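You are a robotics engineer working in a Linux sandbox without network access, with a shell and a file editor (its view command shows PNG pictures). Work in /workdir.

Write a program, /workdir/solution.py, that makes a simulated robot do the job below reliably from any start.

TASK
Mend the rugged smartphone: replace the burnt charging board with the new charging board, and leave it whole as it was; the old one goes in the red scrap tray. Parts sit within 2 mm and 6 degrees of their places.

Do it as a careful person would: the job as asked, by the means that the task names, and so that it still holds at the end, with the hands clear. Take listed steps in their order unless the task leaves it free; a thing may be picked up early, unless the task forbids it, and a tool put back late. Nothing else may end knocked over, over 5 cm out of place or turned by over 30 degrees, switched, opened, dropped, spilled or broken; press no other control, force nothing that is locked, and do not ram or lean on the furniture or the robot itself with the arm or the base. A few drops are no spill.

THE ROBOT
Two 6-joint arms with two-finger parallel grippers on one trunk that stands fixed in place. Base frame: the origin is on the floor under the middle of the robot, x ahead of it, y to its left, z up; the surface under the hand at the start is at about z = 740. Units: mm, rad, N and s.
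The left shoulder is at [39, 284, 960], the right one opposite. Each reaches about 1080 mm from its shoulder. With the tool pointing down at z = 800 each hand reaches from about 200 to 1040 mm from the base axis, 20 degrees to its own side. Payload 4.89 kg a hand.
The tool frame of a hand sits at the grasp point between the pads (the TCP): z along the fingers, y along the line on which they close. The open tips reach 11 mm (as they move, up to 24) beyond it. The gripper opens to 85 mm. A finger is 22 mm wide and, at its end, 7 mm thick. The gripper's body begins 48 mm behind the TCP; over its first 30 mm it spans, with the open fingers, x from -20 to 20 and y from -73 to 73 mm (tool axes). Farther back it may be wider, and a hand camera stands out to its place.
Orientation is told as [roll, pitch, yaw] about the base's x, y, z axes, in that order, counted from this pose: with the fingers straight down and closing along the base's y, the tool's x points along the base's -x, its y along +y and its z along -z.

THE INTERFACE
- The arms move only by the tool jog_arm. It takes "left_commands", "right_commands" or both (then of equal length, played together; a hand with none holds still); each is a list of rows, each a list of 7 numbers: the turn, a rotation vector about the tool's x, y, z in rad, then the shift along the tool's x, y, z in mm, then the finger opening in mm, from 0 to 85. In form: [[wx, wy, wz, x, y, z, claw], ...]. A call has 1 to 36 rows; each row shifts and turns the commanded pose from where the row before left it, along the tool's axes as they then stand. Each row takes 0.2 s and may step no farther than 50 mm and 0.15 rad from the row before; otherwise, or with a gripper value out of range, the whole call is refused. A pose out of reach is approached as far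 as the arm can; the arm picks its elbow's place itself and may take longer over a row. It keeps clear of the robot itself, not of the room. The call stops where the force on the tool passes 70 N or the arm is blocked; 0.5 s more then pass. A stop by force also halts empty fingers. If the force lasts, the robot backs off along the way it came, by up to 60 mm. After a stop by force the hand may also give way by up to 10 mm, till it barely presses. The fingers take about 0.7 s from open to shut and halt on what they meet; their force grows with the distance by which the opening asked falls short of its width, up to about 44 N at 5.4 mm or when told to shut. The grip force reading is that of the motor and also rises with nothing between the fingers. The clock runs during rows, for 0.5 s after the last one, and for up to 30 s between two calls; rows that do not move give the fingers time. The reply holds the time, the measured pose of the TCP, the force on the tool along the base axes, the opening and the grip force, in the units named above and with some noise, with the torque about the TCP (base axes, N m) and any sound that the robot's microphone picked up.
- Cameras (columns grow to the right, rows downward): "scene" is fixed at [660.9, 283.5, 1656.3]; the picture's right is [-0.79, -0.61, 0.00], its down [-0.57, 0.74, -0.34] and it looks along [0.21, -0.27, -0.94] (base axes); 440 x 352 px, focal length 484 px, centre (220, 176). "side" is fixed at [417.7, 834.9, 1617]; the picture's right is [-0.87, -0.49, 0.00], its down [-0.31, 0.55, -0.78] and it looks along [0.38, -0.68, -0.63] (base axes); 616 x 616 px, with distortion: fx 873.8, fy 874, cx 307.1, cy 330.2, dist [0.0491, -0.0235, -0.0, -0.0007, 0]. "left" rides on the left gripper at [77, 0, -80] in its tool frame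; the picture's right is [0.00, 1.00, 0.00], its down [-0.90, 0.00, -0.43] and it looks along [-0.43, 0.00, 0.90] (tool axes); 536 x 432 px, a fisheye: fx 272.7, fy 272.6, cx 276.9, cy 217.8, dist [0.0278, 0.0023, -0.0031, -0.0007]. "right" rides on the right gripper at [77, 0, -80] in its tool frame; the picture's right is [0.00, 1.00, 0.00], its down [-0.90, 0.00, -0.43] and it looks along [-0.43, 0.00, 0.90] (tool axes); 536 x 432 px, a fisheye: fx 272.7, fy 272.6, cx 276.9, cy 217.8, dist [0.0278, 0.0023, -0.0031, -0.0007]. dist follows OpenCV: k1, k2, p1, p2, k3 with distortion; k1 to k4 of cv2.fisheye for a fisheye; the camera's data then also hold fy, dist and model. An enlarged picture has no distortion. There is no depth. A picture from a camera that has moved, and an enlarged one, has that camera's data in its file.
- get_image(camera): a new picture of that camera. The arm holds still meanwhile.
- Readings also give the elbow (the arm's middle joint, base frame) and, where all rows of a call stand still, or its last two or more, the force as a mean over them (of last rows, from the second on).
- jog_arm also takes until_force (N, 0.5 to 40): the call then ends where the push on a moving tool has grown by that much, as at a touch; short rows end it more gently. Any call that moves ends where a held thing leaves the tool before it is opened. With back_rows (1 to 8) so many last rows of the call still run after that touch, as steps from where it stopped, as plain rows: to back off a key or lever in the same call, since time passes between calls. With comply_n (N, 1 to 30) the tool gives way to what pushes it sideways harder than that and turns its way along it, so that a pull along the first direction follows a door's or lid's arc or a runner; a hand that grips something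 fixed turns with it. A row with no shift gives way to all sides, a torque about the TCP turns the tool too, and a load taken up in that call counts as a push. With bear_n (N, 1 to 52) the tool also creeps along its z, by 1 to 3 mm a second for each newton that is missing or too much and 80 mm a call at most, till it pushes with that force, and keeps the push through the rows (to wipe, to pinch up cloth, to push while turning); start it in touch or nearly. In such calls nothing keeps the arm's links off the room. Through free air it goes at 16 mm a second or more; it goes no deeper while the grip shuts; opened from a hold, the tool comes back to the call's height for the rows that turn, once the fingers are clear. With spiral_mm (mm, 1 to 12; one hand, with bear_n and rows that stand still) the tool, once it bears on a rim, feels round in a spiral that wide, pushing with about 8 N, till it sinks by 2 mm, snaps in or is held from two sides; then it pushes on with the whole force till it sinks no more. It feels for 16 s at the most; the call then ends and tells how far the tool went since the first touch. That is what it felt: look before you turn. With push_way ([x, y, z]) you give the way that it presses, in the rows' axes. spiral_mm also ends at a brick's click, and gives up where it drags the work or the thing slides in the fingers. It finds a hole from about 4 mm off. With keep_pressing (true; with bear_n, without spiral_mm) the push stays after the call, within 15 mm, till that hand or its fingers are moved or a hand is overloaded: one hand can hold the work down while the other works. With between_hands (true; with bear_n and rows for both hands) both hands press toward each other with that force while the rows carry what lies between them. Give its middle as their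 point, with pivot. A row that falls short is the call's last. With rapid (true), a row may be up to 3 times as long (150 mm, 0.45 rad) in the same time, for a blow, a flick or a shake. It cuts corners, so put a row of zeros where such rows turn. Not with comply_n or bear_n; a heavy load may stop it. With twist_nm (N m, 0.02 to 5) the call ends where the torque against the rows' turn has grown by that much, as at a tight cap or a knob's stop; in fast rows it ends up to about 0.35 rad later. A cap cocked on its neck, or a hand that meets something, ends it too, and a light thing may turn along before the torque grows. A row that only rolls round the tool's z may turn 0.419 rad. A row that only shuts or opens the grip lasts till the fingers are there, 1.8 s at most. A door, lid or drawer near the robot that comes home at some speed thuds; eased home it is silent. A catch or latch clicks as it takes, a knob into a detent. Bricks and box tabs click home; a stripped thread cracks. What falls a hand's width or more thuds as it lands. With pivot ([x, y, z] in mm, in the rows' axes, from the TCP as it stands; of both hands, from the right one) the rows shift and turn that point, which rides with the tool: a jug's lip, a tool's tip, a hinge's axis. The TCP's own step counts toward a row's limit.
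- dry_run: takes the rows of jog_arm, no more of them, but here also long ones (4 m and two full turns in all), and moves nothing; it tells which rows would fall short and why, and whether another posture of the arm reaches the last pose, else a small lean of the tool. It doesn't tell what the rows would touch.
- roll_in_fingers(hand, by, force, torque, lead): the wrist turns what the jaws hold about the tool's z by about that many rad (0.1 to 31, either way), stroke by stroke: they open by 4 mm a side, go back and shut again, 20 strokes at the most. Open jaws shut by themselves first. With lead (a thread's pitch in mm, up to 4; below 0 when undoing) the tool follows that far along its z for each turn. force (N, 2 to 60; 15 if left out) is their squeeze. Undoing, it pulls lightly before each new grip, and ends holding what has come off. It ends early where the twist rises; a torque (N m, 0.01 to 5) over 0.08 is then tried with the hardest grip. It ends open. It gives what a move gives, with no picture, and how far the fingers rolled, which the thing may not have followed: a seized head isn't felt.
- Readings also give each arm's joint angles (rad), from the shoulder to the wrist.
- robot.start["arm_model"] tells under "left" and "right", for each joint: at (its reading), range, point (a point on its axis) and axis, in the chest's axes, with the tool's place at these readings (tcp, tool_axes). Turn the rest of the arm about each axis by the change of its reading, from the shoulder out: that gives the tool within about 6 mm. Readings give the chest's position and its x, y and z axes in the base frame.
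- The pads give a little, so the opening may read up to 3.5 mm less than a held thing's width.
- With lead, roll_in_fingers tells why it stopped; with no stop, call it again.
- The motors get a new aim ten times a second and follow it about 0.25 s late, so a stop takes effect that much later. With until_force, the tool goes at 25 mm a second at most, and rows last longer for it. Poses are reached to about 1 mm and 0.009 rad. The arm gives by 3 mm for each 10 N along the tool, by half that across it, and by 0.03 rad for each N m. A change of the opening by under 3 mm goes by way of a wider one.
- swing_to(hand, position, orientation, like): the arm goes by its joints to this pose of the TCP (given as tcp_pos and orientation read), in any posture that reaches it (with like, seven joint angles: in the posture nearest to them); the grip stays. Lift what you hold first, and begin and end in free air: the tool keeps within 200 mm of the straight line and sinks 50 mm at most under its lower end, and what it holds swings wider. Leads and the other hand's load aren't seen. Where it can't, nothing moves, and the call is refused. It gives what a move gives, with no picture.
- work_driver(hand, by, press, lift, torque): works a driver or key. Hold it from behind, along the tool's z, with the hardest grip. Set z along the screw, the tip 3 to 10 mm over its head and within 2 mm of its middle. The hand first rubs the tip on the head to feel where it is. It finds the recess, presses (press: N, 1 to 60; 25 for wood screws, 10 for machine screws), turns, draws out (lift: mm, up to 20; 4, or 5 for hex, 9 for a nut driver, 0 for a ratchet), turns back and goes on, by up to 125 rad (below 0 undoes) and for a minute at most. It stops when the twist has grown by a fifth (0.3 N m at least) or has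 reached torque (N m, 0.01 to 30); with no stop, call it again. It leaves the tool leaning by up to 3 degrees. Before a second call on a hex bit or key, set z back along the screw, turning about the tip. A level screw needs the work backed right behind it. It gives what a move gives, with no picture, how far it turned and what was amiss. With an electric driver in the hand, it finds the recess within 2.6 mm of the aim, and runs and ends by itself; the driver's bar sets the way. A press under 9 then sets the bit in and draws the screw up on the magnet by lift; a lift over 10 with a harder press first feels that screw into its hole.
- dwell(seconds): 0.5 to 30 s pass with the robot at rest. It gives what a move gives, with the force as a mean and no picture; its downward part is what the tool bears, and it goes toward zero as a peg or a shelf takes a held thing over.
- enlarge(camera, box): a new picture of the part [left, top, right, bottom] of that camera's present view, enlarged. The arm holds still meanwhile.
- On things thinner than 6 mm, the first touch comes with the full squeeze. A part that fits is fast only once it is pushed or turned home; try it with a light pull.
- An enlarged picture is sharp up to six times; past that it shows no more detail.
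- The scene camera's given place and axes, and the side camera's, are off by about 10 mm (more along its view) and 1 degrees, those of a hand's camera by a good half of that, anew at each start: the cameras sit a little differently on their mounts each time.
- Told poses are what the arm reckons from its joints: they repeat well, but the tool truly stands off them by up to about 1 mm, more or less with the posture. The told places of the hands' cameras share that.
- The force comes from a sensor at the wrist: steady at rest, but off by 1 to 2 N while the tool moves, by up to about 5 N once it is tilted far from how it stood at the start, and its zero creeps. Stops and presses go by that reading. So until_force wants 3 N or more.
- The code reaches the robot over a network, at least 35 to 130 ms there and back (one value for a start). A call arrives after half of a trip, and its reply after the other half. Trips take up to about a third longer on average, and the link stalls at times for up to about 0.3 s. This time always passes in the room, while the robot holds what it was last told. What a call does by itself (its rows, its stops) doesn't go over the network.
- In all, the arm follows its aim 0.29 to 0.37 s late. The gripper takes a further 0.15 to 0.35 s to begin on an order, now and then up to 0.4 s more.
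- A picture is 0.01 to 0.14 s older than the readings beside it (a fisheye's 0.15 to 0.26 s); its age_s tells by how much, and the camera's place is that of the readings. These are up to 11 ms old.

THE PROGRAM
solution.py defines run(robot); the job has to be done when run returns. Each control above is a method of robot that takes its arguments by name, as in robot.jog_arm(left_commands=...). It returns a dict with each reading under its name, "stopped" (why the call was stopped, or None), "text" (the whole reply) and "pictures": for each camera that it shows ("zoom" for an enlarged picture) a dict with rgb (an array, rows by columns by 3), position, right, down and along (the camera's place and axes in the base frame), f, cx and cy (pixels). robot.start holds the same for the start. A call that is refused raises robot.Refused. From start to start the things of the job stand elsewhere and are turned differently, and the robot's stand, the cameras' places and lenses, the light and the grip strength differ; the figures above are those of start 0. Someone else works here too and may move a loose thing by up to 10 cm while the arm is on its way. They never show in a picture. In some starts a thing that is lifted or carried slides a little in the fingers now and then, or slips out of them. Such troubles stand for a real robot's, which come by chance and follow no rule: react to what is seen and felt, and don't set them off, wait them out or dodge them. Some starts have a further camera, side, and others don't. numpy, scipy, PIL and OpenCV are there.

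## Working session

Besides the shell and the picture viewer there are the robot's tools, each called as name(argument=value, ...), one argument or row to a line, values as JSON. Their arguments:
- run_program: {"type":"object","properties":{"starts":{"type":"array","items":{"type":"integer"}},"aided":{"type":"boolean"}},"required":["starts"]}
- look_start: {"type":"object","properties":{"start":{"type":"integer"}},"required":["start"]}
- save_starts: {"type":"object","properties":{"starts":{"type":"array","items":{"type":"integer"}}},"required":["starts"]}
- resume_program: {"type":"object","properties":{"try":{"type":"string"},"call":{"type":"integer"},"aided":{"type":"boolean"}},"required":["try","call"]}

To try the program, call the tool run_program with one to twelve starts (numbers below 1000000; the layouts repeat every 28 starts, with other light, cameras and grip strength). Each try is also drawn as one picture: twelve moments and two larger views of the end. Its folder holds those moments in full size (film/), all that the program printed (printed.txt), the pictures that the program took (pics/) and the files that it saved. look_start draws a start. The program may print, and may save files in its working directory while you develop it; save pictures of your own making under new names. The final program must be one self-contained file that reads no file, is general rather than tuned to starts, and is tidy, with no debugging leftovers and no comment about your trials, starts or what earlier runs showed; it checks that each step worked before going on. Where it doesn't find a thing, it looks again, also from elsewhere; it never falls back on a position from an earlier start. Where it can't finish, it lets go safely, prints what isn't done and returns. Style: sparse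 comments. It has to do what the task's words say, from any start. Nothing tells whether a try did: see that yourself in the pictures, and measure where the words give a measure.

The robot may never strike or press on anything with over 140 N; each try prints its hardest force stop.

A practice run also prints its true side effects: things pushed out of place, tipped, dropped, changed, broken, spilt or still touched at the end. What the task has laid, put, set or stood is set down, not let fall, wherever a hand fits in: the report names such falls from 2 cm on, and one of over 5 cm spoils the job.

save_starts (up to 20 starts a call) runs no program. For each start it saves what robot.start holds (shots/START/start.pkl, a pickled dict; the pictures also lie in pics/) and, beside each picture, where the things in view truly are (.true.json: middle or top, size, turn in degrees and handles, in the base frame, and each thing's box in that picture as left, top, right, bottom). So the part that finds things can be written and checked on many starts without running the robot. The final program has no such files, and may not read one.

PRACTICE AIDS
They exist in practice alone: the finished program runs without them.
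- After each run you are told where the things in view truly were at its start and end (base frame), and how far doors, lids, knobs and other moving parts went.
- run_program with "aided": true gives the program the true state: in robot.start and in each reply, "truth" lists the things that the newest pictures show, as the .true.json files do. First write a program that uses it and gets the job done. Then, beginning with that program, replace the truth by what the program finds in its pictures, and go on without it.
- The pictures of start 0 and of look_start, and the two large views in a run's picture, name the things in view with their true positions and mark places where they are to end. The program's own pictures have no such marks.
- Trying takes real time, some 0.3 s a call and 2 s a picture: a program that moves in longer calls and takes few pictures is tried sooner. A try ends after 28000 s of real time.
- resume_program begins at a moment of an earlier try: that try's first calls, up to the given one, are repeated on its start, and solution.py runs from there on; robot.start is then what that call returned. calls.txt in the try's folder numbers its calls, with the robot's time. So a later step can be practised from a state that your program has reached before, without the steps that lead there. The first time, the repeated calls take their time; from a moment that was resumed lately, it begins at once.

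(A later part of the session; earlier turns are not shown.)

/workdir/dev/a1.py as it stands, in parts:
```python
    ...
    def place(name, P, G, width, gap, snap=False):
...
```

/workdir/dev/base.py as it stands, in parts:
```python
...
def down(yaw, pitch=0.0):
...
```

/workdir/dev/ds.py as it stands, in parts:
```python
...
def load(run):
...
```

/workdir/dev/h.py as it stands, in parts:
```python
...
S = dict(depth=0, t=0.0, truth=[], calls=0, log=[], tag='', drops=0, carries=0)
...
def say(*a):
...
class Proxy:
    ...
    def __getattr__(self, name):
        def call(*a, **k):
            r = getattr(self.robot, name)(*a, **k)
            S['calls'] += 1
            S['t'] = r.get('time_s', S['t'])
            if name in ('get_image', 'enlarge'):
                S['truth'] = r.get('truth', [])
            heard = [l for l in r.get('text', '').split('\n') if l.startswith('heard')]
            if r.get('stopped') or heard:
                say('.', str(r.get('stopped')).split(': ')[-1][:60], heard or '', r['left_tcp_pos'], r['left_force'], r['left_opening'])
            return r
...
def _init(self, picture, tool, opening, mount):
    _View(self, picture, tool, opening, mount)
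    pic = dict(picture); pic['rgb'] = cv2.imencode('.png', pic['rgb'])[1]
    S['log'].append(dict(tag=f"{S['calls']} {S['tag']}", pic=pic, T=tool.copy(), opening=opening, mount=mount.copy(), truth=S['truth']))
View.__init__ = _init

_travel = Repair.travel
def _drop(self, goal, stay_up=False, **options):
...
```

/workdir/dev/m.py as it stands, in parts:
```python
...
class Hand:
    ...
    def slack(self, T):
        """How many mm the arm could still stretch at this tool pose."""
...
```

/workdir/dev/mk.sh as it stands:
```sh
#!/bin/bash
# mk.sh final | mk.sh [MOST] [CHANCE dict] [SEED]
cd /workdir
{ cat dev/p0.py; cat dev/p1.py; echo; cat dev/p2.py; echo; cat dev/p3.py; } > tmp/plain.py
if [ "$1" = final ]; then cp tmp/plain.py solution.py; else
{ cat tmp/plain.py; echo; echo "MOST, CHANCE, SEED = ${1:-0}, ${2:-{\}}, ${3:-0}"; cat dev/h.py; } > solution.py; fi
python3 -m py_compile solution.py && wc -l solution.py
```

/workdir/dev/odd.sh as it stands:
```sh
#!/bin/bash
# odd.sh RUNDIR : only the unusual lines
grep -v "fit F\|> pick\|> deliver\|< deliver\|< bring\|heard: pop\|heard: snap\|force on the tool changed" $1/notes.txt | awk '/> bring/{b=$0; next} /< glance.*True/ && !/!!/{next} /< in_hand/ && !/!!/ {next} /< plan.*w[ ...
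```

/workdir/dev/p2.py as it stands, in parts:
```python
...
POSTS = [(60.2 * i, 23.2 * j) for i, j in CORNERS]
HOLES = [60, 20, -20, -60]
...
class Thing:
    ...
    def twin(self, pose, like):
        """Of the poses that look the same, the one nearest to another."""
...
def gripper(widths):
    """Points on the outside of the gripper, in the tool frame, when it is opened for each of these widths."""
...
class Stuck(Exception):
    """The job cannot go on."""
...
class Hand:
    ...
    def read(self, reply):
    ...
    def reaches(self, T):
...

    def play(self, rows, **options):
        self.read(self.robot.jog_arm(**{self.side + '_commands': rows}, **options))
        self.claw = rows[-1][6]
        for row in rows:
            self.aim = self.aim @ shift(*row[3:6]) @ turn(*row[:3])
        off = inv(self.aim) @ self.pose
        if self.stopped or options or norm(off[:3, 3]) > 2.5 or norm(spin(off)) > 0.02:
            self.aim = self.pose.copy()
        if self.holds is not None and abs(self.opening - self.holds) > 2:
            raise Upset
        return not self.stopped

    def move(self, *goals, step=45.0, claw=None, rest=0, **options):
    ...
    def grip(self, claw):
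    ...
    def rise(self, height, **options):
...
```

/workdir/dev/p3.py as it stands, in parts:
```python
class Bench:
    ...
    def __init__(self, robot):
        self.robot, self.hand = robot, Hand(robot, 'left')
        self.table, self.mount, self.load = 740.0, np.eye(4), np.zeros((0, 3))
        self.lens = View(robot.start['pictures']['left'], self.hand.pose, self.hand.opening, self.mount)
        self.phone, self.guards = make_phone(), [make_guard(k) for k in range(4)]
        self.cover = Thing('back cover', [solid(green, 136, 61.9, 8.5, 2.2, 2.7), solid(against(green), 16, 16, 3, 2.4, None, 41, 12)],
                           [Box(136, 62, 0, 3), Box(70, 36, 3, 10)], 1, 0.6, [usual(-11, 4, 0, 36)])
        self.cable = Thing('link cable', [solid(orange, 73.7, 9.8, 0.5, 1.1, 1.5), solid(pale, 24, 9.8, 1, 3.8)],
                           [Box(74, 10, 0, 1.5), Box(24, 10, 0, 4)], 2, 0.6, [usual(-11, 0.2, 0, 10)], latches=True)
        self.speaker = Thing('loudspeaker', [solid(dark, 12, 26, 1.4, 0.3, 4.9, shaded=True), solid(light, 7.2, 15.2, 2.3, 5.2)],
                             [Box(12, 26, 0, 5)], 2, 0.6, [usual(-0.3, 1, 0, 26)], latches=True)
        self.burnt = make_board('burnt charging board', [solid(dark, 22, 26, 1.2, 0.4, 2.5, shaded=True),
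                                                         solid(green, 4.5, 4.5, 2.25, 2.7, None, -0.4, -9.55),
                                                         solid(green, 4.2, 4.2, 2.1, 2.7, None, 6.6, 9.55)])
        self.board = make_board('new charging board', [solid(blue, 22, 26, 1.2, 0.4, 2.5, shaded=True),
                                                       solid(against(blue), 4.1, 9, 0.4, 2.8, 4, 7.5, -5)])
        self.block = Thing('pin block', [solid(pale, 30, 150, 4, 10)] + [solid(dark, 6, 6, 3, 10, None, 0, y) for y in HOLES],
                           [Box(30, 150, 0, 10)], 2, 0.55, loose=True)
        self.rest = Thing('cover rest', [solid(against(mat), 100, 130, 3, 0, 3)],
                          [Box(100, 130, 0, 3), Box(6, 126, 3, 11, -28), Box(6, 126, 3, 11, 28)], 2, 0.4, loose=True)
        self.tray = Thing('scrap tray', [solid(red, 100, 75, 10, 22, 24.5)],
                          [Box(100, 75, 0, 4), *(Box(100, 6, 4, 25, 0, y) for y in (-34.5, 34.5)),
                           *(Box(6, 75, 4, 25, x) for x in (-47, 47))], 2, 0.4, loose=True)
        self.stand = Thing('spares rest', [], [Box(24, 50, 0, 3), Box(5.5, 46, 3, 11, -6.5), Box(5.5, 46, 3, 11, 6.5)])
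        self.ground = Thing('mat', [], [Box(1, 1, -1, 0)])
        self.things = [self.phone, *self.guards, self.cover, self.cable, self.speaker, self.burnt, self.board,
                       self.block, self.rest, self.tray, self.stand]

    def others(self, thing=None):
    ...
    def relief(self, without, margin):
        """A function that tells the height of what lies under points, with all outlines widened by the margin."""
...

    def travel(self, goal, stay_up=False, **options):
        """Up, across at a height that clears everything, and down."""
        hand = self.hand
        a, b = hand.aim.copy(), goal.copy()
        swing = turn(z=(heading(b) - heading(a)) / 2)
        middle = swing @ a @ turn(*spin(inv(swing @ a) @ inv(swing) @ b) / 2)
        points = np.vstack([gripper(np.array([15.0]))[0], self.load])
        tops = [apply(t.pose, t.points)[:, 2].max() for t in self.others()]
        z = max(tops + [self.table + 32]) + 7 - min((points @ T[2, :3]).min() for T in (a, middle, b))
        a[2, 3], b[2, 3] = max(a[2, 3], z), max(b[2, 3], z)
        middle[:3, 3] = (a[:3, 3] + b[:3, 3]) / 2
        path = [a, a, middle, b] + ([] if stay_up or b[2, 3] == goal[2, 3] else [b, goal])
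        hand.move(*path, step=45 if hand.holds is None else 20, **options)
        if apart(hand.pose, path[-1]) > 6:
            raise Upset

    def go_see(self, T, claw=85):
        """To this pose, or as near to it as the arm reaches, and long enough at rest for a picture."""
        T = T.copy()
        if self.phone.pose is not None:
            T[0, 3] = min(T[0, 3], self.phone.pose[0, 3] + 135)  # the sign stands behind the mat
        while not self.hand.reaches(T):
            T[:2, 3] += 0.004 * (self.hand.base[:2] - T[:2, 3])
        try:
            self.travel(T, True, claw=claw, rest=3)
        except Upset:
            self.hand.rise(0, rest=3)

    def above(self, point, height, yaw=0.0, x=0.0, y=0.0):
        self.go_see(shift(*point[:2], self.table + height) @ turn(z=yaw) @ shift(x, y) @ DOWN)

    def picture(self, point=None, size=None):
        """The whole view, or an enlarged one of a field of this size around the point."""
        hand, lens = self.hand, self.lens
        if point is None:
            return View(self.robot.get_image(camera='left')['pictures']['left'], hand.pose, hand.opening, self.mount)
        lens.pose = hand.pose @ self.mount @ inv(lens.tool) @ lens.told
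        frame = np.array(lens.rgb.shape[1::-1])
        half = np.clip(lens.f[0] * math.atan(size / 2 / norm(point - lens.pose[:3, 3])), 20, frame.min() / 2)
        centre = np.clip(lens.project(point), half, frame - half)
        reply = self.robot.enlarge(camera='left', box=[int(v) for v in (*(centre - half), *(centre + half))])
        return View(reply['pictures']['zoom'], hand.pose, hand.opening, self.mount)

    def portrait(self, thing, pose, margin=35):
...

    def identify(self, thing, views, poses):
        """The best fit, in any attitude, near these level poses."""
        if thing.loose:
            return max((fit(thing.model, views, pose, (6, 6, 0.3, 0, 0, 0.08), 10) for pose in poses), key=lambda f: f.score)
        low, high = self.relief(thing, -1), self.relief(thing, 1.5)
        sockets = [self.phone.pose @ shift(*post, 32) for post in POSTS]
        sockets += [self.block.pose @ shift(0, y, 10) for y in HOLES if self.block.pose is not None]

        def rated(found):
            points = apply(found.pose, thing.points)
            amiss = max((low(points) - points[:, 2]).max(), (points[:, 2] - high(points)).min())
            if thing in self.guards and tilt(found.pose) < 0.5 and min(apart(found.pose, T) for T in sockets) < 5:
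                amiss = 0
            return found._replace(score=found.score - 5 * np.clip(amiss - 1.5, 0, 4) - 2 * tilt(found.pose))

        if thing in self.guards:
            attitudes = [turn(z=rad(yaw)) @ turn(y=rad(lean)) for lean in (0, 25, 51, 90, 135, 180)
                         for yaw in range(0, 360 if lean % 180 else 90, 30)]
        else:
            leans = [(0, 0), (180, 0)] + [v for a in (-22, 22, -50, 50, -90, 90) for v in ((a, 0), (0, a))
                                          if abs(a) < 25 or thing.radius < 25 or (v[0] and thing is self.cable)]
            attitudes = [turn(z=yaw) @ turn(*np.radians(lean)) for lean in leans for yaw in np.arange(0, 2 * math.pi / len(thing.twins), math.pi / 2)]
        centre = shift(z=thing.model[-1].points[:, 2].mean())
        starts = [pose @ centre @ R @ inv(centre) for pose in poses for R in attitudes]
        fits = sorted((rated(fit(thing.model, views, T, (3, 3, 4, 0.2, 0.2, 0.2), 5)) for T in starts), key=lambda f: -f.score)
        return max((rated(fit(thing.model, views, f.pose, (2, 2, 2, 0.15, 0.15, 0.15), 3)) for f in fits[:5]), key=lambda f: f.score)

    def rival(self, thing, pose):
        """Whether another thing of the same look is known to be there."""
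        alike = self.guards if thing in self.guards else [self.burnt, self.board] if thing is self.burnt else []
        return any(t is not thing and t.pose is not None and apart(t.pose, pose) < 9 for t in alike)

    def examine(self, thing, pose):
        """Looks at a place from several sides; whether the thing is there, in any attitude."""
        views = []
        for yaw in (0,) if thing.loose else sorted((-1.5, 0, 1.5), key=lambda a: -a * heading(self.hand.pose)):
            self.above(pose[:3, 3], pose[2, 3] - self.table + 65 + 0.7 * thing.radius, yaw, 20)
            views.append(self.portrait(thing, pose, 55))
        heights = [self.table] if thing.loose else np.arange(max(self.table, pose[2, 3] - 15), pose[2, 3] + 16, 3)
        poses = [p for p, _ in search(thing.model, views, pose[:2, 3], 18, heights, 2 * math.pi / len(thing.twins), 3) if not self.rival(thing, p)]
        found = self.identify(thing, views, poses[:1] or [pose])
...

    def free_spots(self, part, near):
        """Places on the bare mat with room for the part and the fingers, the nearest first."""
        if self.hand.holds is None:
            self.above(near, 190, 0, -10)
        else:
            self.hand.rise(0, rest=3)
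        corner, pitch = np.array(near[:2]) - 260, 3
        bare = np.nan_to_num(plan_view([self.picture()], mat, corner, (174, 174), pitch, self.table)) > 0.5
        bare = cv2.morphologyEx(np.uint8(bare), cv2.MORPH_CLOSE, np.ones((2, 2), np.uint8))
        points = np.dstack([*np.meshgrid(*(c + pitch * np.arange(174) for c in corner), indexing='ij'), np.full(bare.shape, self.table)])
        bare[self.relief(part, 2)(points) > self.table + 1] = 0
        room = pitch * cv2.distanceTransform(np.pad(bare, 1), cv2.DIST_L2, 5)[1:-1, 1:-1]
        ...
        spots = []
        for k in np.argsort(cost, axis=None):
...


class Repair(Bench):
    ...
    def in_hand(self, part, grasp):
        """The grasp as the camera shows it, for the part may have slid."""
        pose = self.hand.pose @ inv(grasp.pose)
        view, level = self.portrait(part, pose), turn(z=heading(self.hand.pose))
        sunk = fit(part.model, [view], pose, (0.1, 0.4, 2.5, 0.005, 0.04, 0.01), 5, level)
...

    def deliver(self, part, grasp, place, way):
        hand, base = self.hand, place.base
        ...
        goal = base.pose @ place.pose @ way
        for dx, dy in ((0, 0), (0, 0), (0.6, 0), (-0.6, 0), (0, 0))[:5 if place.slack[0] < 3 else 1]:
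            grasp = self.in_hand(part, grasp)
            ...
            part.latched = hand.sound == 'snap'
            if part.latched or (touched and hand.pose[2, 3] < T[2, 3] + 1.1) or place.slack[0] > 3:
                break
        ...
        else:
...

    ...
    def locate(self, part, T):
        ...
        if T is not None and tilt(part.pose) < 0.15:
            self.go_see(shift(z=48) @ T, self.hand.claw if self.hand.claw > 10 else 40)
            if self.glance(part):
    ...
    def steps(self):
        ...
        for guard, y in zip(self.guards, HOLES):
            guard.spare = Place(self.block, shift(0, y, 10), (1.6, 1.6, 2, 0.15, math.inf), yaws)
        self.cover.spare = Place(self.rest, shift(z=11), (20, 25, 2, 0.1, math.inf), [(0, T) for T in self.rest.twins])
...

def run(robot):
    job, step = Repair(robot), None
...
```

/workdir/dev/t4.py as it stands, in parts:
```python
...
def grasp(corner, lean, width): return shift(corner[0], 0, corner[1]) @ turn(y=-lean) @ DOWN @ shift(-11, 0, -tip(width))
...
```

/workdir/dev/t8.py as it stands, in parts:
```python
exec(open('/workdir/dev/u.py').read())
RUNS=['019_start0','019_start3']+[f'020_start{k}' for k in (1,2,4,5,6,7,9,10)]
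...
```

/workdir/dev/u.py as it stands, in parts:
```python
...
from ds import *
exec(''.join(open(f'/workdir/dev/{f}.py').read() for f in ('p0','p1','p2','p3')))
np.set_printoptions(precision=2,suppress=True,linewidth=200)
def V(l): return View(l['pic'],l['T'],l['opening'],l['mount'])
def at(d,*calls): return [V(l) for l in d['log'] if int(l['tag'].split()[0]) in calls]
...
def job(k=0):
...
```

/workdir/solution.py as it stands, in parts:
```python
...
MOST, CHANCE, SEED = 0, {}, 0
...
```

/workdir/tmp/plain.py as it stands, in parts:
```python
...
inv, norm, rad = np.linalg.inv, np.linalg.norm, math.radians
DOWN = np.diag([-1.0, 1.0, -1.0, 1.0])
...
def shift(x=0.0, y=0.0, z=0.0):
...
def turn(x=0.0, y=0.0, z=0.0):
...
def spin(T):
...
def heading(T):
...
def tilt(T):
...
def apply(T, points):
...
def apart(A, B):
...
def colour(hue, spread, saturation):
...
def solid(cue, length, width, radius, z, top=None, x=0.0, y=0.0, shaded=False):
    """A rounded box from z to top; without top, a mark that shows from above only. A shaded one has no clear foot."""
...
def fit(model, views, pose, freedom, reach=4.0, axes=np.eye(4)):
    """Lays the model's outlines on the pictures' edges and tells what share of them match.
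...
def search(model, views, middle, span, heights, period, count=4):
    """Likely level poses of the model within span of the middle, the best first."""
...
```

View /workdir/tmp/m.png

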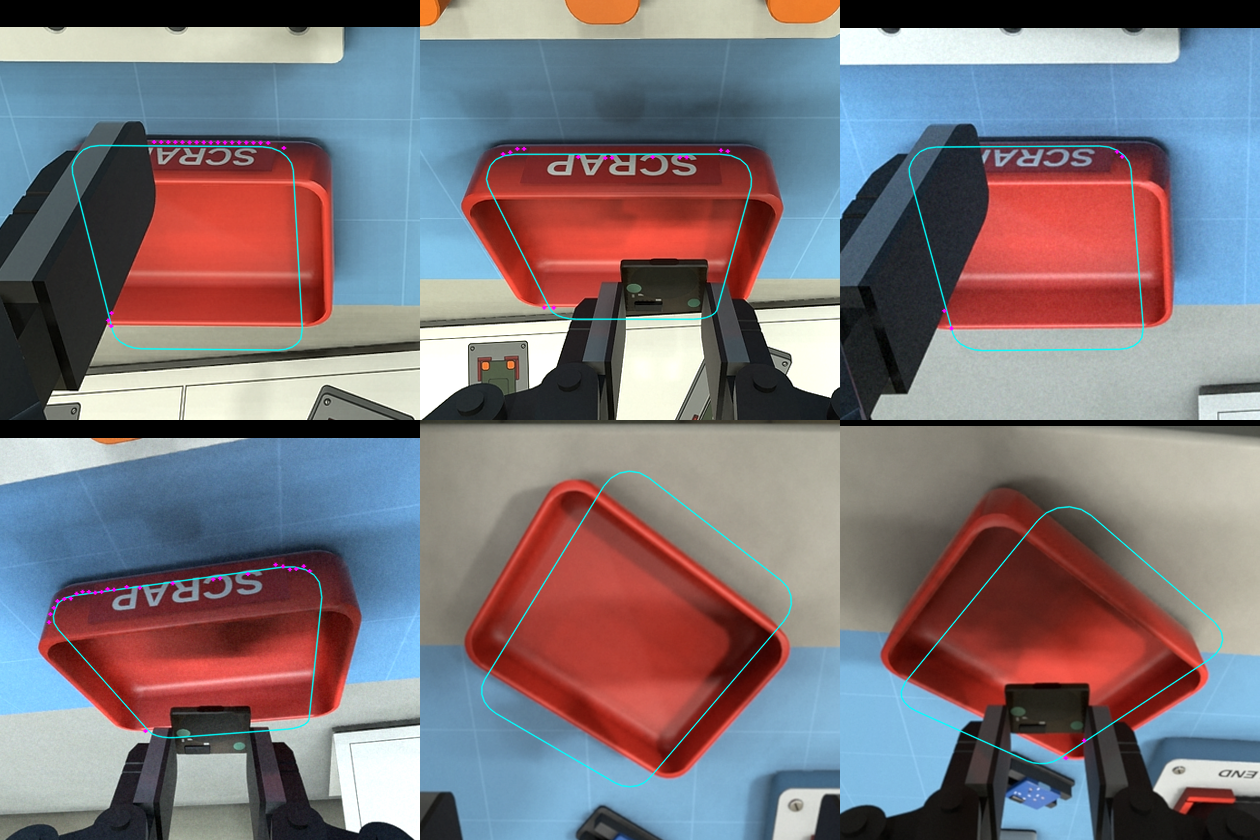

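```bash
cd /workdir; grep -c "held thing" runs/024_start*/notes.txt | tr '\n' ' '; for k in 3 9 13 14 20; do echo == $k; dev/odd.sh runs/024_start$k 190 | awk 'NR>14' | grep -v "in_hand\|free_spots" | head -${N:-16}; done
```

```text
runs/024_start1/notes.txt:0 runs/024_start11/notes.txt:0 runs/024_start13/notes.txt:0 runs/024_start14/notes.txt:0 runs/024_start17/notes.txt:0 runs/024_start20/notes.txt:0 runs/024_start22/notes.txt:0 runs/024_start3/notes.txt:0 runs/024_start4/notes.txt:0 runs/024_start5/notes.txt:0 runs/024_start6/notes.txt:0 runs/024_start9/notes.txt:0 == 3
 110  190.9  268  > bring back cover P(cover rest)
 127  219.6  308  > bring link cable P(mat)
 164  276.9  370  > bring burnt charging board P(scrap tray)
 179  300.9  397    > examine burnt charging board [962.8 -120.8 747.8|-4 -23 -20]
 185  313.2  414      < identify burnt charging board F([964.0 -120.8 743.1|-0 -2 -19] sh0.94 sc78)  err [0.9, 0.2, -0.4] true [963.0, -121.0, 746.0] yaw -19.0 tilt 0 (mine -19 2) cpu 1.9
 185  313.2  414    < examine  True [964.0 -120.8 743.1|-0 -2 -19] err [0.9, 0.2, -0.4] true [963.0, -121.0, 746.0] yaw -19.0 tilt 0 (mine -19 2) cpu 2.7
 185  313.2  414  > bring new charging board P(phone)
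 204  346.3  449    > examine new charging board [788.5 49.5 759.8|0 -0 -0]
 210  359.9  467      < identify new charging board F([788.2 49.6 759.7|-1 -1 -0] sh0.69 sc46)  err [0.2, -0.4, 0.2] true [788.0, 50.0, 762.0] yaw 0.0 tilt 0 (mine -0 2) cpu 2.0
 210  359.9  467    < examine  True [788.2 49.6 759.7|-1 -1 -0] err [0.2, -0.4, 0.2] true [788.0, 50.0, 762.0] yaw 0.0 tilt 0 (mine -0 2) cpu 2.8
 245  417.9  536  > bring back cover P(phone)
 270  456.0  583    > examine back cover [837.9 49.2 768.8|0 0 -0]
 276  469.4  605      < identify back cover F([837.7 49.2 768.7|-0 -0 -0] sh0.88 sc197)  err [0.6, -0.8, -0.3] true [837.0, 50.0, 774.0] yaw 0.0 tilt 0 (mine -0 0) cpu 1.2
 276  469.4  605    < examine  True [837.7 49.2 768.7|-0 -0 -0] err [0.6, -0.8, -0.3] true [837.0, 50.0, 774.0] yaw 0.0 tilt 0 (mine -0 0) cpu 1.8
== 9
 104  182.3  268  > bring back cover P(cover rest)
 123  212.9  311  > bring link cable P(mat)
 182  298.4  426  > bring new charging board P(phone)
 209  334.2  470    > examine new charging board [838.5 199.8 760.2|0 -0 -1]
 215  347.6  489      < identify new charging board F([837.9 199.5 760.2|0 0 -1] sh0.83 sc66)  err [-0.1, -0.5, 0.7] true [838.0, 200.0, 762.0] yaw -1.0 tilt 0 (mine -1 0) cpu 2.2
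 215  347.6  489    < examine  True [837.9 199.5 760.2|0 0 -1] err [-0.1, -0.5, 0.7] true [838.0, 200.0, 762.0] yaw -1.0 tilt 0 (mine -1 0) cpu 3.0
 255  410.3  569  > bring back cover P(phone)
 278  445.1  612    > examine back cover [887.0 199.9 769.1|0 0 -0]
 284  458.3  630      < identify back cover F([887.2 200.0 769.5|-0 0 -0] sh0.96 sc199)  err [0.2, -0.0, 0.5] true [887.0, 200.0, 774.0] yaw 0.0 tilt 0 (mine -0 0) cpu 1.0
 284  458.3  630    < examine  True [887.2 200.0 769.5|-0 0 -0] err [0.2, -0.0, 0.5] true [887.0, 200.0, 774.0] yaw 0.0 tilt 0 (mine -0 0) cpu 1.7
 353  561.5  784  > bring corner guard 1 P(phone)
 393  613.8  886    > examine corner guard 1 [948.0 176.6 772.2|-0 0 -1]
 399  627.2  907      < identify corner guard 1 F([947.3 176.6 773.6|-0 -0 -1] sh0.98 sc81)  err [0.3, -0.4, 0.1] true [947.0, 177.0, 775.0] yaw -1.0 tilt 0 (mine -1 0) cpu 1.3
 399  627.2  907    < examine  True [947.3 176.6 773.6|-0 -0 -1] err [0.3, -0.4, 0.1] true [947.0, 177.0, 775.0] yaw -1.0 tilt 0 (mine -1 0) cpu 1.5
 399  627.2  907    > press corner guard 1
 402  638.0  923    < press    
== 13
 110  193.0  279  > bring back cover P(cover rest)
 134  230.2  332  > bring link cable P(mat)
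 171  288.6  412  > bring burnt charging board P(scrap tray)
 184  309.1  434      < glance scrap tray True [961.7 -58.1 739.8|0 0 -0] !!err [-0.3, 11.9, 0.0] true [962.0, -70.0, 744.0] yaw 0.0 tilt None (mine -0 0) 
 190  317.4  443    > examine burnt charging board [961.7 -58.1 746.0|-1 -11 -10]
 196  330.2  461      < identify burnt charging board F([960.3 -57.9 744.4|-0 -1 -10] sh0.97 sc90)  err [-0.8, 0.2, 0.9] true [961.0, -58.0, 746.0] yaw -10.0 tilt 0 (mine -10 2) cpu 2.1
 196  330.2  461    < examine  True [960.3 -57.9 744.4|-0 -1 -10] err [-0.8, 0.2, 0.9] true [961.0, -58.0, 746.0] yaw -10.0 tilt 0 (mine -10 2) cpu 2.8
 196  330.2  461  > bring new charging board P(phone)
 243  399.8  545    > examine new charging board [788.1 99.6 759.8|0 -0 -1]
 249  413.3  569      < identify new charging board F([787.7 99.6 759.9|1 -0 -0] sh0.90 sc93)  err [-0.3, -0.5, 0.4] true [788.0, 100.0, 762.0] yaw -1.0 tilt 0 (mine -0 1) cpu 2.0
 249  413.3  569    < examine  True [787.7 99.6 759.9|1 -0 -0] err [-0.3, -0.5, 0.4] true [788.0, 100.0, 762.0] yaw -1.0 tilt 0 (mine -0 1) cpu 2.8
 280  466.5  632  > bring back cover P(phone)
 307  507.5  694    > examine back cover [836.5 99.5 768.8|0 0 -0]
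 313  521.0  717      < identify back cover F([836.7 100.0 768.9|-0 0 -0] sh0.94 sc179)  err [-0.3, 0.0, -0.1] true [837.0, 100.0, 774.0] yaw 0.0 tilt 0 (mine -0 0) 
 313  521.0  717    < examine  True [836.7 100.0 768.9|-0 0 -0] err [-0.3, 0.0, -0.1] true [837.0, 100.0, 774.0] yaw 0.0 tilt 0 (mine -0 0) cpu 1.6
== 14
 107  184.1  262  > bring back cover P(cover rest)
 131  219.4  311  > bring link cable P(mat)
 168  275.6  375  > bring burnt charging board P(scrap tray)
 177  290.9  392      < glance scrap tray False [961.2 -70.3 740.1|0 0 90] err [-0.8, -0.3, 0.0] true [962.0, -70.0, 744.0] yaw 0.0 tilt None (mine 90 0) 
 177  290.9  392      > find scrap tray [961.2, -70.3, 740.1]
 179  296.8  396        x find Upset()
 179  296.8  396      x deliver Upset()
 179  296.8  396    > set_aside burnt charging board
 179  296.8  396    < set_aside    
 179  296.8  396    > find burnt charging board [819.7, -0.6, 873.0]
 183  301.1  408      < identify burnt charging board F([892.1 75.1 766.4|43 -35 83] sh0.46 sc-17)  !!err [-70.8, 144.2, 22.0] true [963.0, -71.0, 746.0] yaw -9.0 tilt 0 (mine 91 50) cpu 1.5
 183  301.1  409      < identify burnt charging board F([901.5 76.6 746.1|-70 62 57] sh0.46 sc-18)  !!err [-61.3, 150.1, 0.2] true [963.0, -71.0, 746.0] yaw -9.0 tilt 0 (mine 84 88) cpu 1.3
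 183  301.1  410      < identify burnt charging board F([886.3 64.9 787.7|-78 14 34] sh0.45 sc-2)  !!err [-77.1, 138.3, 42.2] true [963.0, -71.0, 746.0] yaw -9.0 tilt 0 (mine 80 78) cpu 1.2
 183  301.1  412      < identify burnt charging board F([790.8 74.3 760.0|2 -177 6] sh0.56 sc-15)  !!err [-172.3, 145.1, 11.5] true [963.0, -71.0, 746.0] yaw -9.0 tilt 0 (mine 1 175) cpu 1.3
 183  301.1  412      > examine burnt charging board [886.3 64.9 787.7|-78 14 34]
 189  321.6  434        < identify burnt charging board F([876.3 65.8 796.1|-8 -124 -123] sh0.35 sc-30)  !!err [-86.7, 139.3, 50.1] true [963.0, -71.0, 746.0] yaw -9.0 tilt 0 (mine -87 90) c
== 20
 111  184.8  265  > bring back cover P(cover rest)
 136  220.4  315  > bring link cable P(mat)
 204  315.7  427  > bring new charging board P(phone)
 234  355.9  475    > examine new charging board [738.1 150.9 760.5|0 -0 -0]
 240  368.9  496      < identify new charging board F([738.2 150.8 760.5|1 -0 0] sh0.91 sc93)  err [0.2, 0.7, 1.0] true [738.0, 150.0, 762.0] yaw 0.0 tilt 0 (mine 0 1) cpu 2.2
 240  368.9  496    < examine  True [738.2 150.8 760.5|1 -0 0] err [0.2, 0.7, 1.0] true [738.0, 150.0, 762.0] yaw 0.0 tilt 0 (mine 0 1) cpu 3.0
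 279  428.5  566  > bring back cover P(phone)
 297  456.6  602    > examine back cover [787.9 150.2 769.6|0 0 0]
 303  469.7  618      < identify back cover F([787.8 150.2 769.6|-1 0 0] sh0.91 sc209)  err [0.8, 1.3, 0.6] true [787.0, 149.0, 774.0] yaw 0.0 tilt 0 (mine 0 1) cpu 1.1
 303  469.7  618    < examine  True [787.8 150.2 769.6|-1 0 0] err [0.8, 1.3, 0.6] true [787.0, 149.0, 774.0] yaw 0.0 tilt 0 (mine 0 1) cpu 1.7
 357  553.1  741  > bring corner guard 1 P(phone)
 372  574.5  778    > examine corner guard 1 [848.3 127.1 772.5|-0 0 1]
 378  587.7  799      < identify corner guard 1 F([847.3 127.1 773.4|0 -0 91] sh1.00 sc76)  err [0.3, 1.1, -0.1] true [847.0, 126.0, 775.0] yaw 0.0 tilt 0 (mine 91 0) cpu 1.2
 378  587.7  799    < examine  True [847.3 127.1 773.4|0 0 1] err [0.3, 1.1, -0.1] true [847.0, 126.0, 775.0] yaw 0.0 tilt 0 (mine 1 0) cpu 1.4
 378  587.7  799    > press corner guard 1
 381  598.1  815    < press    
```

```bash
cd /workdir; python3 - <<'EOF'
import re,glob
for f in sorted(glob.glob('runs/024_start*/notes.txt')):
    L=open(f).read().split('\n'); out=[]; cur=None
    for l in L:
        m=re.search(r'table ([\d.]+)',l)
        if m: table=float(m[1])
        m=re.search(r'> deliver (.*?) G\(\[\S+ \S+ (\S+)\|.*P\(phone',l)
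        if m: cur=m[1]; out.append('| '+cur[:3]+cur[-1]); gz=float(m[2])
        m=re.search(r'< in_hand .* G\(\[\S+ \S+ (\S+)\|',l)
        if m and cur: gz=float(m[1])
        m=re.search(r'as was asked.*?\[(\d+\.\d), (-?\d+\.\d), (\d+\.\d)\] \[(.*?)\]',l)
        if m and cur:
            z0={'new':20,'lou':24,'lin':25,'bac':29,'cor':32}[cur[:3]]
            out.append('%.1f%s'%(float(m[3])-table-z0-gz,'*' if 'snap' in l else ''))
        if '< deliver' in l: cur=None
    print(f[14:16],*out)
EOF
```

```text
1/
11 | newd 1.0 | lour -0.4* | line -0.3* | bacr 0.4 | cor4 -0.7* | cor3 2.8 1.5 -0.4* | cor2 0.0* | cor1 3.6 3.7 3.9 -0.1*
13 | newd 1.4 1.4 2.4 1.3 1.3 1.5 | lour -0.2* | line -0.3* | bacr 2.5 -0.3 | cor4 -0.6* | cor3 -0.2* | cor2 -0.1* | cor1 -0.3*
14
17 | newd 0.6 | lour -0.4* | line -0.1* | bacr 2.3 -0.4 | cor4 -0.1* | cor3 -0.1* | cor2 0.1* | cor1 0.2*
20 | newd 1.9 1.9 0.3 | lour -0.3* | line 0.0* | bacr 0.0 | cor4 -0.2* | cor3 -0.1* | cor2 -0.0* | cor1 0.8
22
3/ | newd 0.3 | lour -0.9* | line -0.2* | bacr 2.6 -0.6 | cor4 3.5 3.7 0.0* | cor3 0.3* | cor2 -0.1* | cor1 -0.1*
4/ | newd 0.6 | lour 2.2 -1.8
5/
6/ | newd 1.3 0.9 | lour -0.5* | line -0.4* | bacr 0.2 | cor4 0.0* | cor3 0.1* | cor2 -0.2* | cor1 0.2*
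9/ | newd 1.9 0.6 | lour -0.6* | line 1.3 0.3* | bacr -0.0 | cor4 -0.0* | cor3 3.2 -0.1* | cor2 0.2* | cor1 3.2 3.6 5.1 3.6 1.3 4.7
```

```bash
cd /workdir; cat > tmp/x.py <<'EOF'
exec(open('/workdir/dev/u.py').read().replace("exec(''.join(","exec((lambda s:s.replace('(-11.3, gap + 0.7,','(-11.3, gap + GAP,'))(''.join(").replace("'p3')))","'p3'))))"))
import re,glob,sys
GAP=float(sys.argv[1])
j=job(); parts={p.name:p for p in j.things}
rows=[]
for f in sorted(glob.glob('/workdir/runs/024_start*/notes.txt')):
    run=f.split('/')[-2]; d=load(run); first=False
    for l in open(f):
        m=re.search(r'> deliver (.*?) G\(\[(.*?)\|(.*?)\]',l)
        if m:
            part=parts[m[1]]; r=np.radians([float(x) for x in m[3].split()])
            if 'board' in m[1] and abs(r[1]+.3)<.01: r[1]=-.3
            G=shift(*map(float,m[2].split()))@turn(*r)@DOWN; first=True
        if '< in_hand' in l and first:
            first=False; c=int(l.split()[0]); v=at(d,c)[0]; P=v.tool@inv(G); lv=turn(z=heading(v.tool))
            fs=[fit(part.model,[v],P,fr,re_,lv) for fr,re_ in (((0.2,0.4,0.2,0,0.003,0.01),2),((0.1,0.4,2.5,0.005,0.02,0.01),5),((2,0.5,4,0.005,0.2,0.01),8))]
            rows.append((run,c,part.name,[f.share for f in fs],[(inv(lv)@(f.pose-P))[:3,3] for f in fs],[math.degrees(spin(inv(P)@f.pose)[1]) for f in fs]))
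for name in ('corner','back','link','loud','burnt','new'):
    R=[r for r in rows if r[2].startswith(name)]; S=np.array([r[3] for r in R]); D=np.array([r[4] for r in R])
    print(name,len(R),'share mean',S.mean(0),'min',S.min(0),'firm y %.2f sd %.2f'%(D[:,0,1].mean(),D[:,0,1].std()),'sunk z med %.2f'%np.median(D[:,1,2]))
    for r in R:
        if max(r[3][1:])>r[3][0]+0.12 or r[4][1][2]<-1.5: print('    ',r[0],r[1],np.array(r[3]),r[4][1],r[4][2],np.array(r[5]))
EOF
(python3 tmp/x.py 0.7 > tmp/a.txt &) ; python3 tmp/x.py -0.6; sleep 3; echo; cat tmp/a.txt | grep -v "^    "
```

```text
corner 74 share mean [0.96 0.96 0.96] min [0.86 0.86 0.85] firm y 0.01 sd 0.21 sunk z med 0.07
back 18 share mean [0.78 0.8  0.8 ] min [0.66 0.69 0.72] firm y 0.03 sd 0.27 sunk z med -0.18
     024_start9 265 [0.66 0.86 0.86] [ 0.01  0.23 -1.98] [ 0.01  0.23 -1.99] [ 0.24 -0.96 -0.98]
link 18 share mean [0.95 0.95 0.94] min [0.86 0.86 0.8 ] firm y -0.03 sd 0.21 sunk z med -0.09
loud 19 share mean [0.91 0.9  0.89] min [0.7  0.61 0.52] firm y -0.04 sd 0.24 sunk z med -0.08
burnt 8 share mean [0.88 0.9  0.91] min [0.57 0.64 0.66] firm y 0.03 sd 0.27 sunk z med 0.45
new 8 share mean [0.71 0.71 0.68] min [0.62 0.57 0.55] firm y 0.14 sd 0.24 sunk z med 0.23

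corner 74 share mean [0.82 0.82 0.87] min [0.64 0.64 0.62] firm y -0.04 sd 0.27 sunk z med 0.07
back 18 share mean [0.78 0.8  0.79] min [0.65 0.69 0.7 ] firm y 0.03 sd 0.27 sunk z med -0.18
link 18 share mean [0.77 0.77 0.77] min [0.66 0.66 0.68] firm y -0.03 sd 0.23 sunk z med -0.09
loud 19 share mean [0.83 0.83 0.83] min [0.65 0.63 0.48] firm y -0.04 sd 0.24 sunk z med -0.10
burnt 8 share mean [0.77 0.79 0.82] min [0.5  0.53 0.65] firm y 0.05 sd 0.26 sunk z med 0.44
new 8 share mean [0.61 0.61 0.71] min [0.49 0.44 0.62] firm y 0.15 sd 0.22 sunk z med 0.20
```

```bash
cd /workdir; cat > tmp/y.py <<'EOF'
exec(open('/workdir/dev/u.py').read())
import glob
j=job(); data=[]
for f in sorted(glob.glob('/workdir/runs/024_start*/notes.txt')):
    run=f.split('/')[-2]; d=load(run)
    for l in d['log']:
        if 'examine scrap' in l['tag'] or 'glance scrap' in l['tag']:
            t=[t for t in l['truth'] if t['name']=='red scrap tray'][0]
            data.append((l['tag'],V(l),shift(*t['top'][:2],740)@turn(z=rad(t['yaw']))))
for name,m in (('old',j.tray.model),('box3',[solid(red,100,75,11,3,24)]),('box1',[solid(red,100,75,11,1,24)]),('shade',[solid(red,100,75,11,1,24,shaded=True)]),('wide',[solid(colour(357,16,(.25,.5)),100,75,11,2,24)]),('wide r9',[solid(colour(357,16,(.25,.5)),100,75,9,2,24)]),('wide r13',[solid(colour(357,16,(.25,.5)),100,75,13,2,24)]),('wide z4',[solid(colour(357,16,(.25,.5)),100,75,11,4,24)])):
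    F=[fit(m,[v],P,(4,4,.3,0,0,.04),8) for _,v,P in data]
    E=np.array([(f.pose-P)[:2,3] for f,(_,v,P) in zip(F,data)])
    print(name,'share %.2f min %.2f'%(np.mean([f.share for f in F]),min(f.share for f in F)),E.mean(0),abs(E).max(0))
EOF
python3 tmp/y.py
```

```text
old share 0.63 min 0.40 [-0.9  -0.04] [5.36 1.2 ]
box3 share 0.68 min 0.41 [ 0.41 -0.56] [1.26 2.02]
box1 share 0.63 min 0.43 [ 0.97 -0.74] [3.05 4.52]
shade share 0.89 min 0.63 [-0.03 -0.31] [1.02 1.04]
wide share 0.76 min 0.59 [ 0.97 -0.64] [2.17 2.84]
wide r9 share 0.77 min 0.62 [ 1.06 -0.71] [2.23 4.21]
wide r13 share 0.70 min 0.45 [ 1.11 -0.71] [2.83 4.47]
wide z4 share 0.81 min 0.58 [-0.16 -0.53] [1.35 2.01]
```

```bash
cd /workdir; python3 - <<'EOF'
def rep(a,b):
    global s
    assert s.count(a)==1,(s.count(a),a)
    s=s.replace(a,b)
def between(a,b,new):
    global s
    assert s.count(a)==1,(s.count(a),a)
    i=s.index(a); j=s.index(b,i); s=s[:i]+new+s[j:]
s=open('dev/p1.py').read()
rep("(-11.3, gap + 0.7,","(-11.3, gap - 0.6,")
open('dev/p1.py','w').write(s)
s=open('dev/p2.py').read()
rep('''    def play(self, rows''','''    def within(self, T):
        """The pose, drawn toward the shoulder as far as the reach needs."""
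        T = T.copy()
        while not self.reaches(T):
            T[:2, 3] += 0.004 * (self.base[:2] - T[:2, 3])
        return T

    def play(self, rows''')
open('dev/p2.py','w').write(s)
s=open('dev/p3.py').read()
rep("[solid(red, 100, 75, 10, 22, 24.5)]","[solid(red, 100, 75, 11, 1, 24, shaded=True)]")
rep("(-47, 47))], 2, 0.4, loose=True)","(-47, 47))], 2, 0.5, loose=True)")
between("    def travel(self","    def picture(self",'''    def travel(self, goal, stay_up=False, **options):
        """Up, across at a height that clears everything, and down."""
        hand, step = self.hand, 45 if self.hand.holds is None else 20
        points = np.vstack([*gripper(np.array([15.0, hand.opening, options.get('claw', 15)])), self.load])
        top = max([apply(t.pose, t.points)[:, 2].max() for t in self.others()] + [self.table + 32])
        for _ in range(3):
            a, b = hand.aim.copy(), goal.copy()
            swing = turn(z=(heading(b) - heading(a)) / 2)
            middle = swing @ a @ turn(*spin(inv(swing @ a) @ inv(swing) @ b) / 2)
            z = top + 7 - min((points @ T[2, :3]).min() for T in (a, middle, b))
            a[2, 3], b[2, 3] = max(a[2, 3], z), max(b[2, 3], z)
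            middle[:3, 3] = (a[:3, 3] + b[:3, 3]) / 2
            b = hand.within(b)
            if not hand.move(a, a, hand.within(middle), b, step=step, **options):
                break
            if apart(hand.pose, b) < 3 and norm(spin(inv(b) @ hand.pose)) < 0.03:
                if not stay_up and apart(b, goal) > 0.1:
                    hand.move(goal, step=step, **options)
                return
        raise Upset

    def go_see(self, T, point, claw=85):
        """To this pose, leaning about the point where the reach needs it, and long enough at rest for a picture."""
        hand = self.hand
        if self.phone.pose is not None:
            T = shift(min(0, self.phone.pose[0, 3] + 135 - T[0, 3])) @ T  # the sign stands behind the mat
        axis = np.cross(hand.base - point, [0, 0, -1])
        poses = [shift(*point) @ turn(*rad(lean) * axis / norm(axis)) @ shift(*-point) @ T for lean in range(0, 25, 3)]
        try:
            self.travel(next(filter(hand.reaches, poses), poses[-1]), True, claw=claw if hand.holds is None else 0, rest=3)
        except Upset:
            hand.rise(0, rest=3)

    def above(self, point, height, yaw=0.0, x=0.0, y=0.0):
        point = np.r_[point[:2], self.table + 15]
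        self.go_see(shift(*point[:2], self.table + height) @ turn(z=yaw) @ shift(x, y) @ DOWN, point)

''')
between("    def identify(self","    def free_spots(self",'''    def identify(self, thing, views, poses):
        """The best fit, in any attitude, near these level poses."""
        if thing.loose:
            fits = [fit(thing.model, views, pose @ turn(z=yaw), (8, 8, 0.3, 0, 0, 0.08), 16) for pose in poses for yaw in (0, math.pi / 2)]
            return fit(thing.model, views, max(fits, key=lambda f: f.score).pose, (4, 4, 0.3, 0, 0, 0.04), 6)
        low, high = self.relief(thing, -1), self.relief(thing, 1.5)
        homes = [self.phone.pose @ thing.seat.pose] if thing.seat else []
        if thing in self.guards:
            homes = [self.phone.pose @ shift(*post, 32) for post in POSTS] + [self.block.pose @ shift(0, y, 10) for y in HOLES]

        def rated(found):
            points = apply(found.pose, thing.points)
            amiss = max((low(points) - points[:, 2]).max(), (points[:, 2] - high(points)).min())
            if tilt(found.pose) < 0.5 and any(apart(found.pose, T) < 5 for T in homes):
                amiss = 0
            return found._replace(score=found.score - 6 * np.clip(amiss - 1.5, 0, 5) - 2 * tilt(found.pose))

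        if thing in self.guards:
            attitudes = [turn(z=rad(yaw)) @ turn(y=rad(lean)) for lean in (0, 25, 51, 90, 135, 180)
                         for yaw in range(0, 360 if lean % 180 else 90, 30)]
        else:
            leans = [(0, 0), (180, 0)] + [v for a in (-22, 22, -50, 50, -90, 90) for v in ((a, 0), (0, a))
                                          if abs(a) < 25 or thing.radius < 25 or (v[0] and thing is self.cable)]
            attitudes = [turn(z=yaw) @ turn(*np.radians(lean)) for lean in leans for yaw in np.arange(0, 2 * math.pi / len(thing.twins), math.pi / 2)]
        centre = shift(z=thing.model[-1].points[:, 2].mean())
        starts = [pose @ centre @ R @ inv(centre) for pose in poses for R in attitudes]
        fits = sorted((rated(fit(thing.model, views, T, (3, 3, 4, 0.2, 0.2, 0.2), 5)) for T in starts), key=lambda f: -f.score)
        return max((rated(fit(thing.model, views, f.pose, (2, 2, 2, 0.15, 0.15, 0.15), 3)) for f in fits[:5]), key=lambda f: f.score)

    def rival(self, thing, pose):
        """Whether another thing of the same look is known to be there."""
        alike = self.guards if thing in self.guards else [self.burnt, self.board] if thing is self.burnt else []
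        return any(t is not thing and t.pose is not None and norm((t.pose - pose)[:2, 3]) < 8 for t in alike)

    def examine(self, thing, pose):
        """Looks at a place from several sides; whether the thing is there, in any attitude."""
        views = []
        for yaw in (0,) if thing.loose else sorted((-1.5, 0, 1.5), key=lambda a: -a * heading(self.hand.pose)):
            self.above(pose[:3, 3], pose[2, 3] - self.table + 65 + 0.7 * thing.radius, yaw, 20)
            views.append(self.portrait(thing, pose, 55))
        heights = [self.table] if thing.loose else np.arange(max(self.table, pose[2, 3] - 15), pose[2, 3] + 16, 3)
        poses = [p for p, _ in search(thing.model, views, pose[:2, 3], 18, heights, 2 * math.pi / len(thing.twins), 3) if not self.rival(thing, p)]
        found = self.identify(thing, views, poses[:1] + [pose])
        if found.share < thing.need or found.score < 12 * (not thing.loose) or self.rival(thing, found.pose):
            return False
        thing.pose = thing.twin(found.pose, np.eye(4) if thing.pose is None else thing.pose)
        return True

    def find(self, thing, near):
        """Searches the bench field by field, from this place outward."""
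        span, middle, tried = 90 + 0.6 * thing.radius * thing.loose, self.phone.pose[:2, 3], []
        fields = [near[:2] + 1.6 * span * np.array(k) for k in itertools.product(range(-3, 4), range(-5, 6))]
        fields = [f for f in fields if np.all(np.abs(f - middle + [40, 0]) < [240, 400])]
        heights = self.table + np.arange(0, 1 if thing.loose else 40, 6)
        for field, yaw in [(near[:2], 0), (near[:2], -1.5)] + [(f, 0) for f in sorted(fields, key=lambda f: norm(f - near[:2]))[1:]]:
            views = []
            for y in (-45, 45):
                self.above(field, 170, yaw, 25, y)
                views.append(self.picture(np.r_[field, self.table + 15], 2 * (span + thing.radius)))
            poses = search(thing.model, views, field, span, heights, 2 * math.pi / len(thing.twins), 8)
            poses = [p for p, _ in poses if not self.rival(thing, p) and all(apart(p, q) > 10 for q in tried)]
            fits = [f for f in (self.identify(thing, views, [p]) for p in poses[:4]) if not self.rival(thing, f.pose)]
            for found in sorted(fits, key=lambda f: -f.score)[:2]:
                if found.share > 0.75 * thing.need and found.score > -10:
                    tried.append(found.pose)
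                    if self.examine(thing, found.pose):
                        return
        raise Stuck(f'the {thing.name} was not found')

''')
between("        pose = self.hand.pose @ inv(grasp.pose)\n        view, level","    def deliver(self",'''        tool = self.hand.pose
        pose, level = tool @ inv(grasp.pose), turn(z=heading(tool))
        views = [self.portrait(part, pose)]
        best = firm = fit(part.model, views, pose, (0.2, 0.4, 0.2, 0, 0.003, 0.01), 2, level)
        for freedom, reach in (((0.1, 0.4, 2.5, 0.005, 0.02, 0.01), 5), ((2, 0.5, 4, 0.005, 0.2, 0.01), 8)):
            found = fit(part.model, views, pose, freedom, reach, level)
            if found.share > max(best.share + 0.17, 0.55):
                best = found
        if best is firm:
            return grasp._replace(pose=grasp.pose @ shift(y=tool[:, 1] @ (pose - firm.pose)[:, 3]))
        return grasp._replace(pose=inv(best.pose) @ tool)

''')
rep("self.go_see(shift(z=48) @ T, self.hand.claw if self.hand.claw > 10 else 40)","self.go_see(shift(z=48) @ T, part.pose[:3, 3], self.hand.claw if self.hand.claw > 10 else 40)")
rep("(1.6, 1.6, 2, 0.15, math.inf), yaws)","(3, 3, 2.5, 0.15, math.inf), yaws)")
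rep("[:5 if place.slack[0] < 3 else 1]:","[:5 if place.slack[0] < 5 else 1]:")
rep("or place.slack[0] > 3:","or place.slack[0] > 5:")
open('dev/p3.py','w').write(s)

s=open('dev/h.py').read()
rep("_travel = Repair.travel",'''_centre, _feel = Hand.centre, Hand.feel
def centre(self, goal):
    if self.holds is not None and S['drops'] < MOST and S['rng'].random() < 0.15 * CHANCE.get(S['tag'][8:].rstrip(' 1234'), 0):
        S['drops'] += 1
        say('#### DROP at hover')
        self.grip(self.holds + 12); self.grip(0)
        raise Upset
    _centre(self, goal)
    S['goal'], S['f0'], S['off0'] = goal, np.array(S['force']), (self.pose - goal)[:2, 3]
def feel(self, z, force=3):
    r = _feel(self, z, force)
    if S['tag'].startswith('deliver') and 'goal' in S:
        say('feel', S['tag'][8:], r, self.sound, 'dz %.1f' % (self.pose[2, 3] - z), 'before', S['off0'], 'after', (self.pose - S['goal'])[:2, 3], 'df', np.array(S['force']) - S['f0'])
    return r
Hand.centre, Hand.feel = centre, feel

_travel = Repair.travel''')
rep("            S['t'] = r.get('time_s', S['t'])\n","            S['t'], S['force'] = r.get('time_s', S['t']), r.get('left_force', S.get('force'))\n")
rep("            if r.get('stopped') or heard:","            if (r.get('stopped') and 'as much as was asked' not in r['stopped']) or heard:")
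rep("truth=S['truth']))","truth=S['truth'], poses={t.name: t.pose for t in S['job'].things} if 'job' in S else {}))")
rep("def run(robot):","""_steps = Repair.steps
def steps(self):
    S['job'] = self
    return _steps(self)
Repair.steps = steps


def run(robot):""")
open('dev/h.py','w').write(s)
EOF
sed -i 's/force on the tool changed"/ feel "/' dev/odd.sh
dev/mk.sh 8 "{'corner guard':.3,'back cover':.5,'link cable':.6,'loudspeaker':.6,'burnt charging board':.6,'new charging board':.6}" 0
```

```text
1185 solution.py
```

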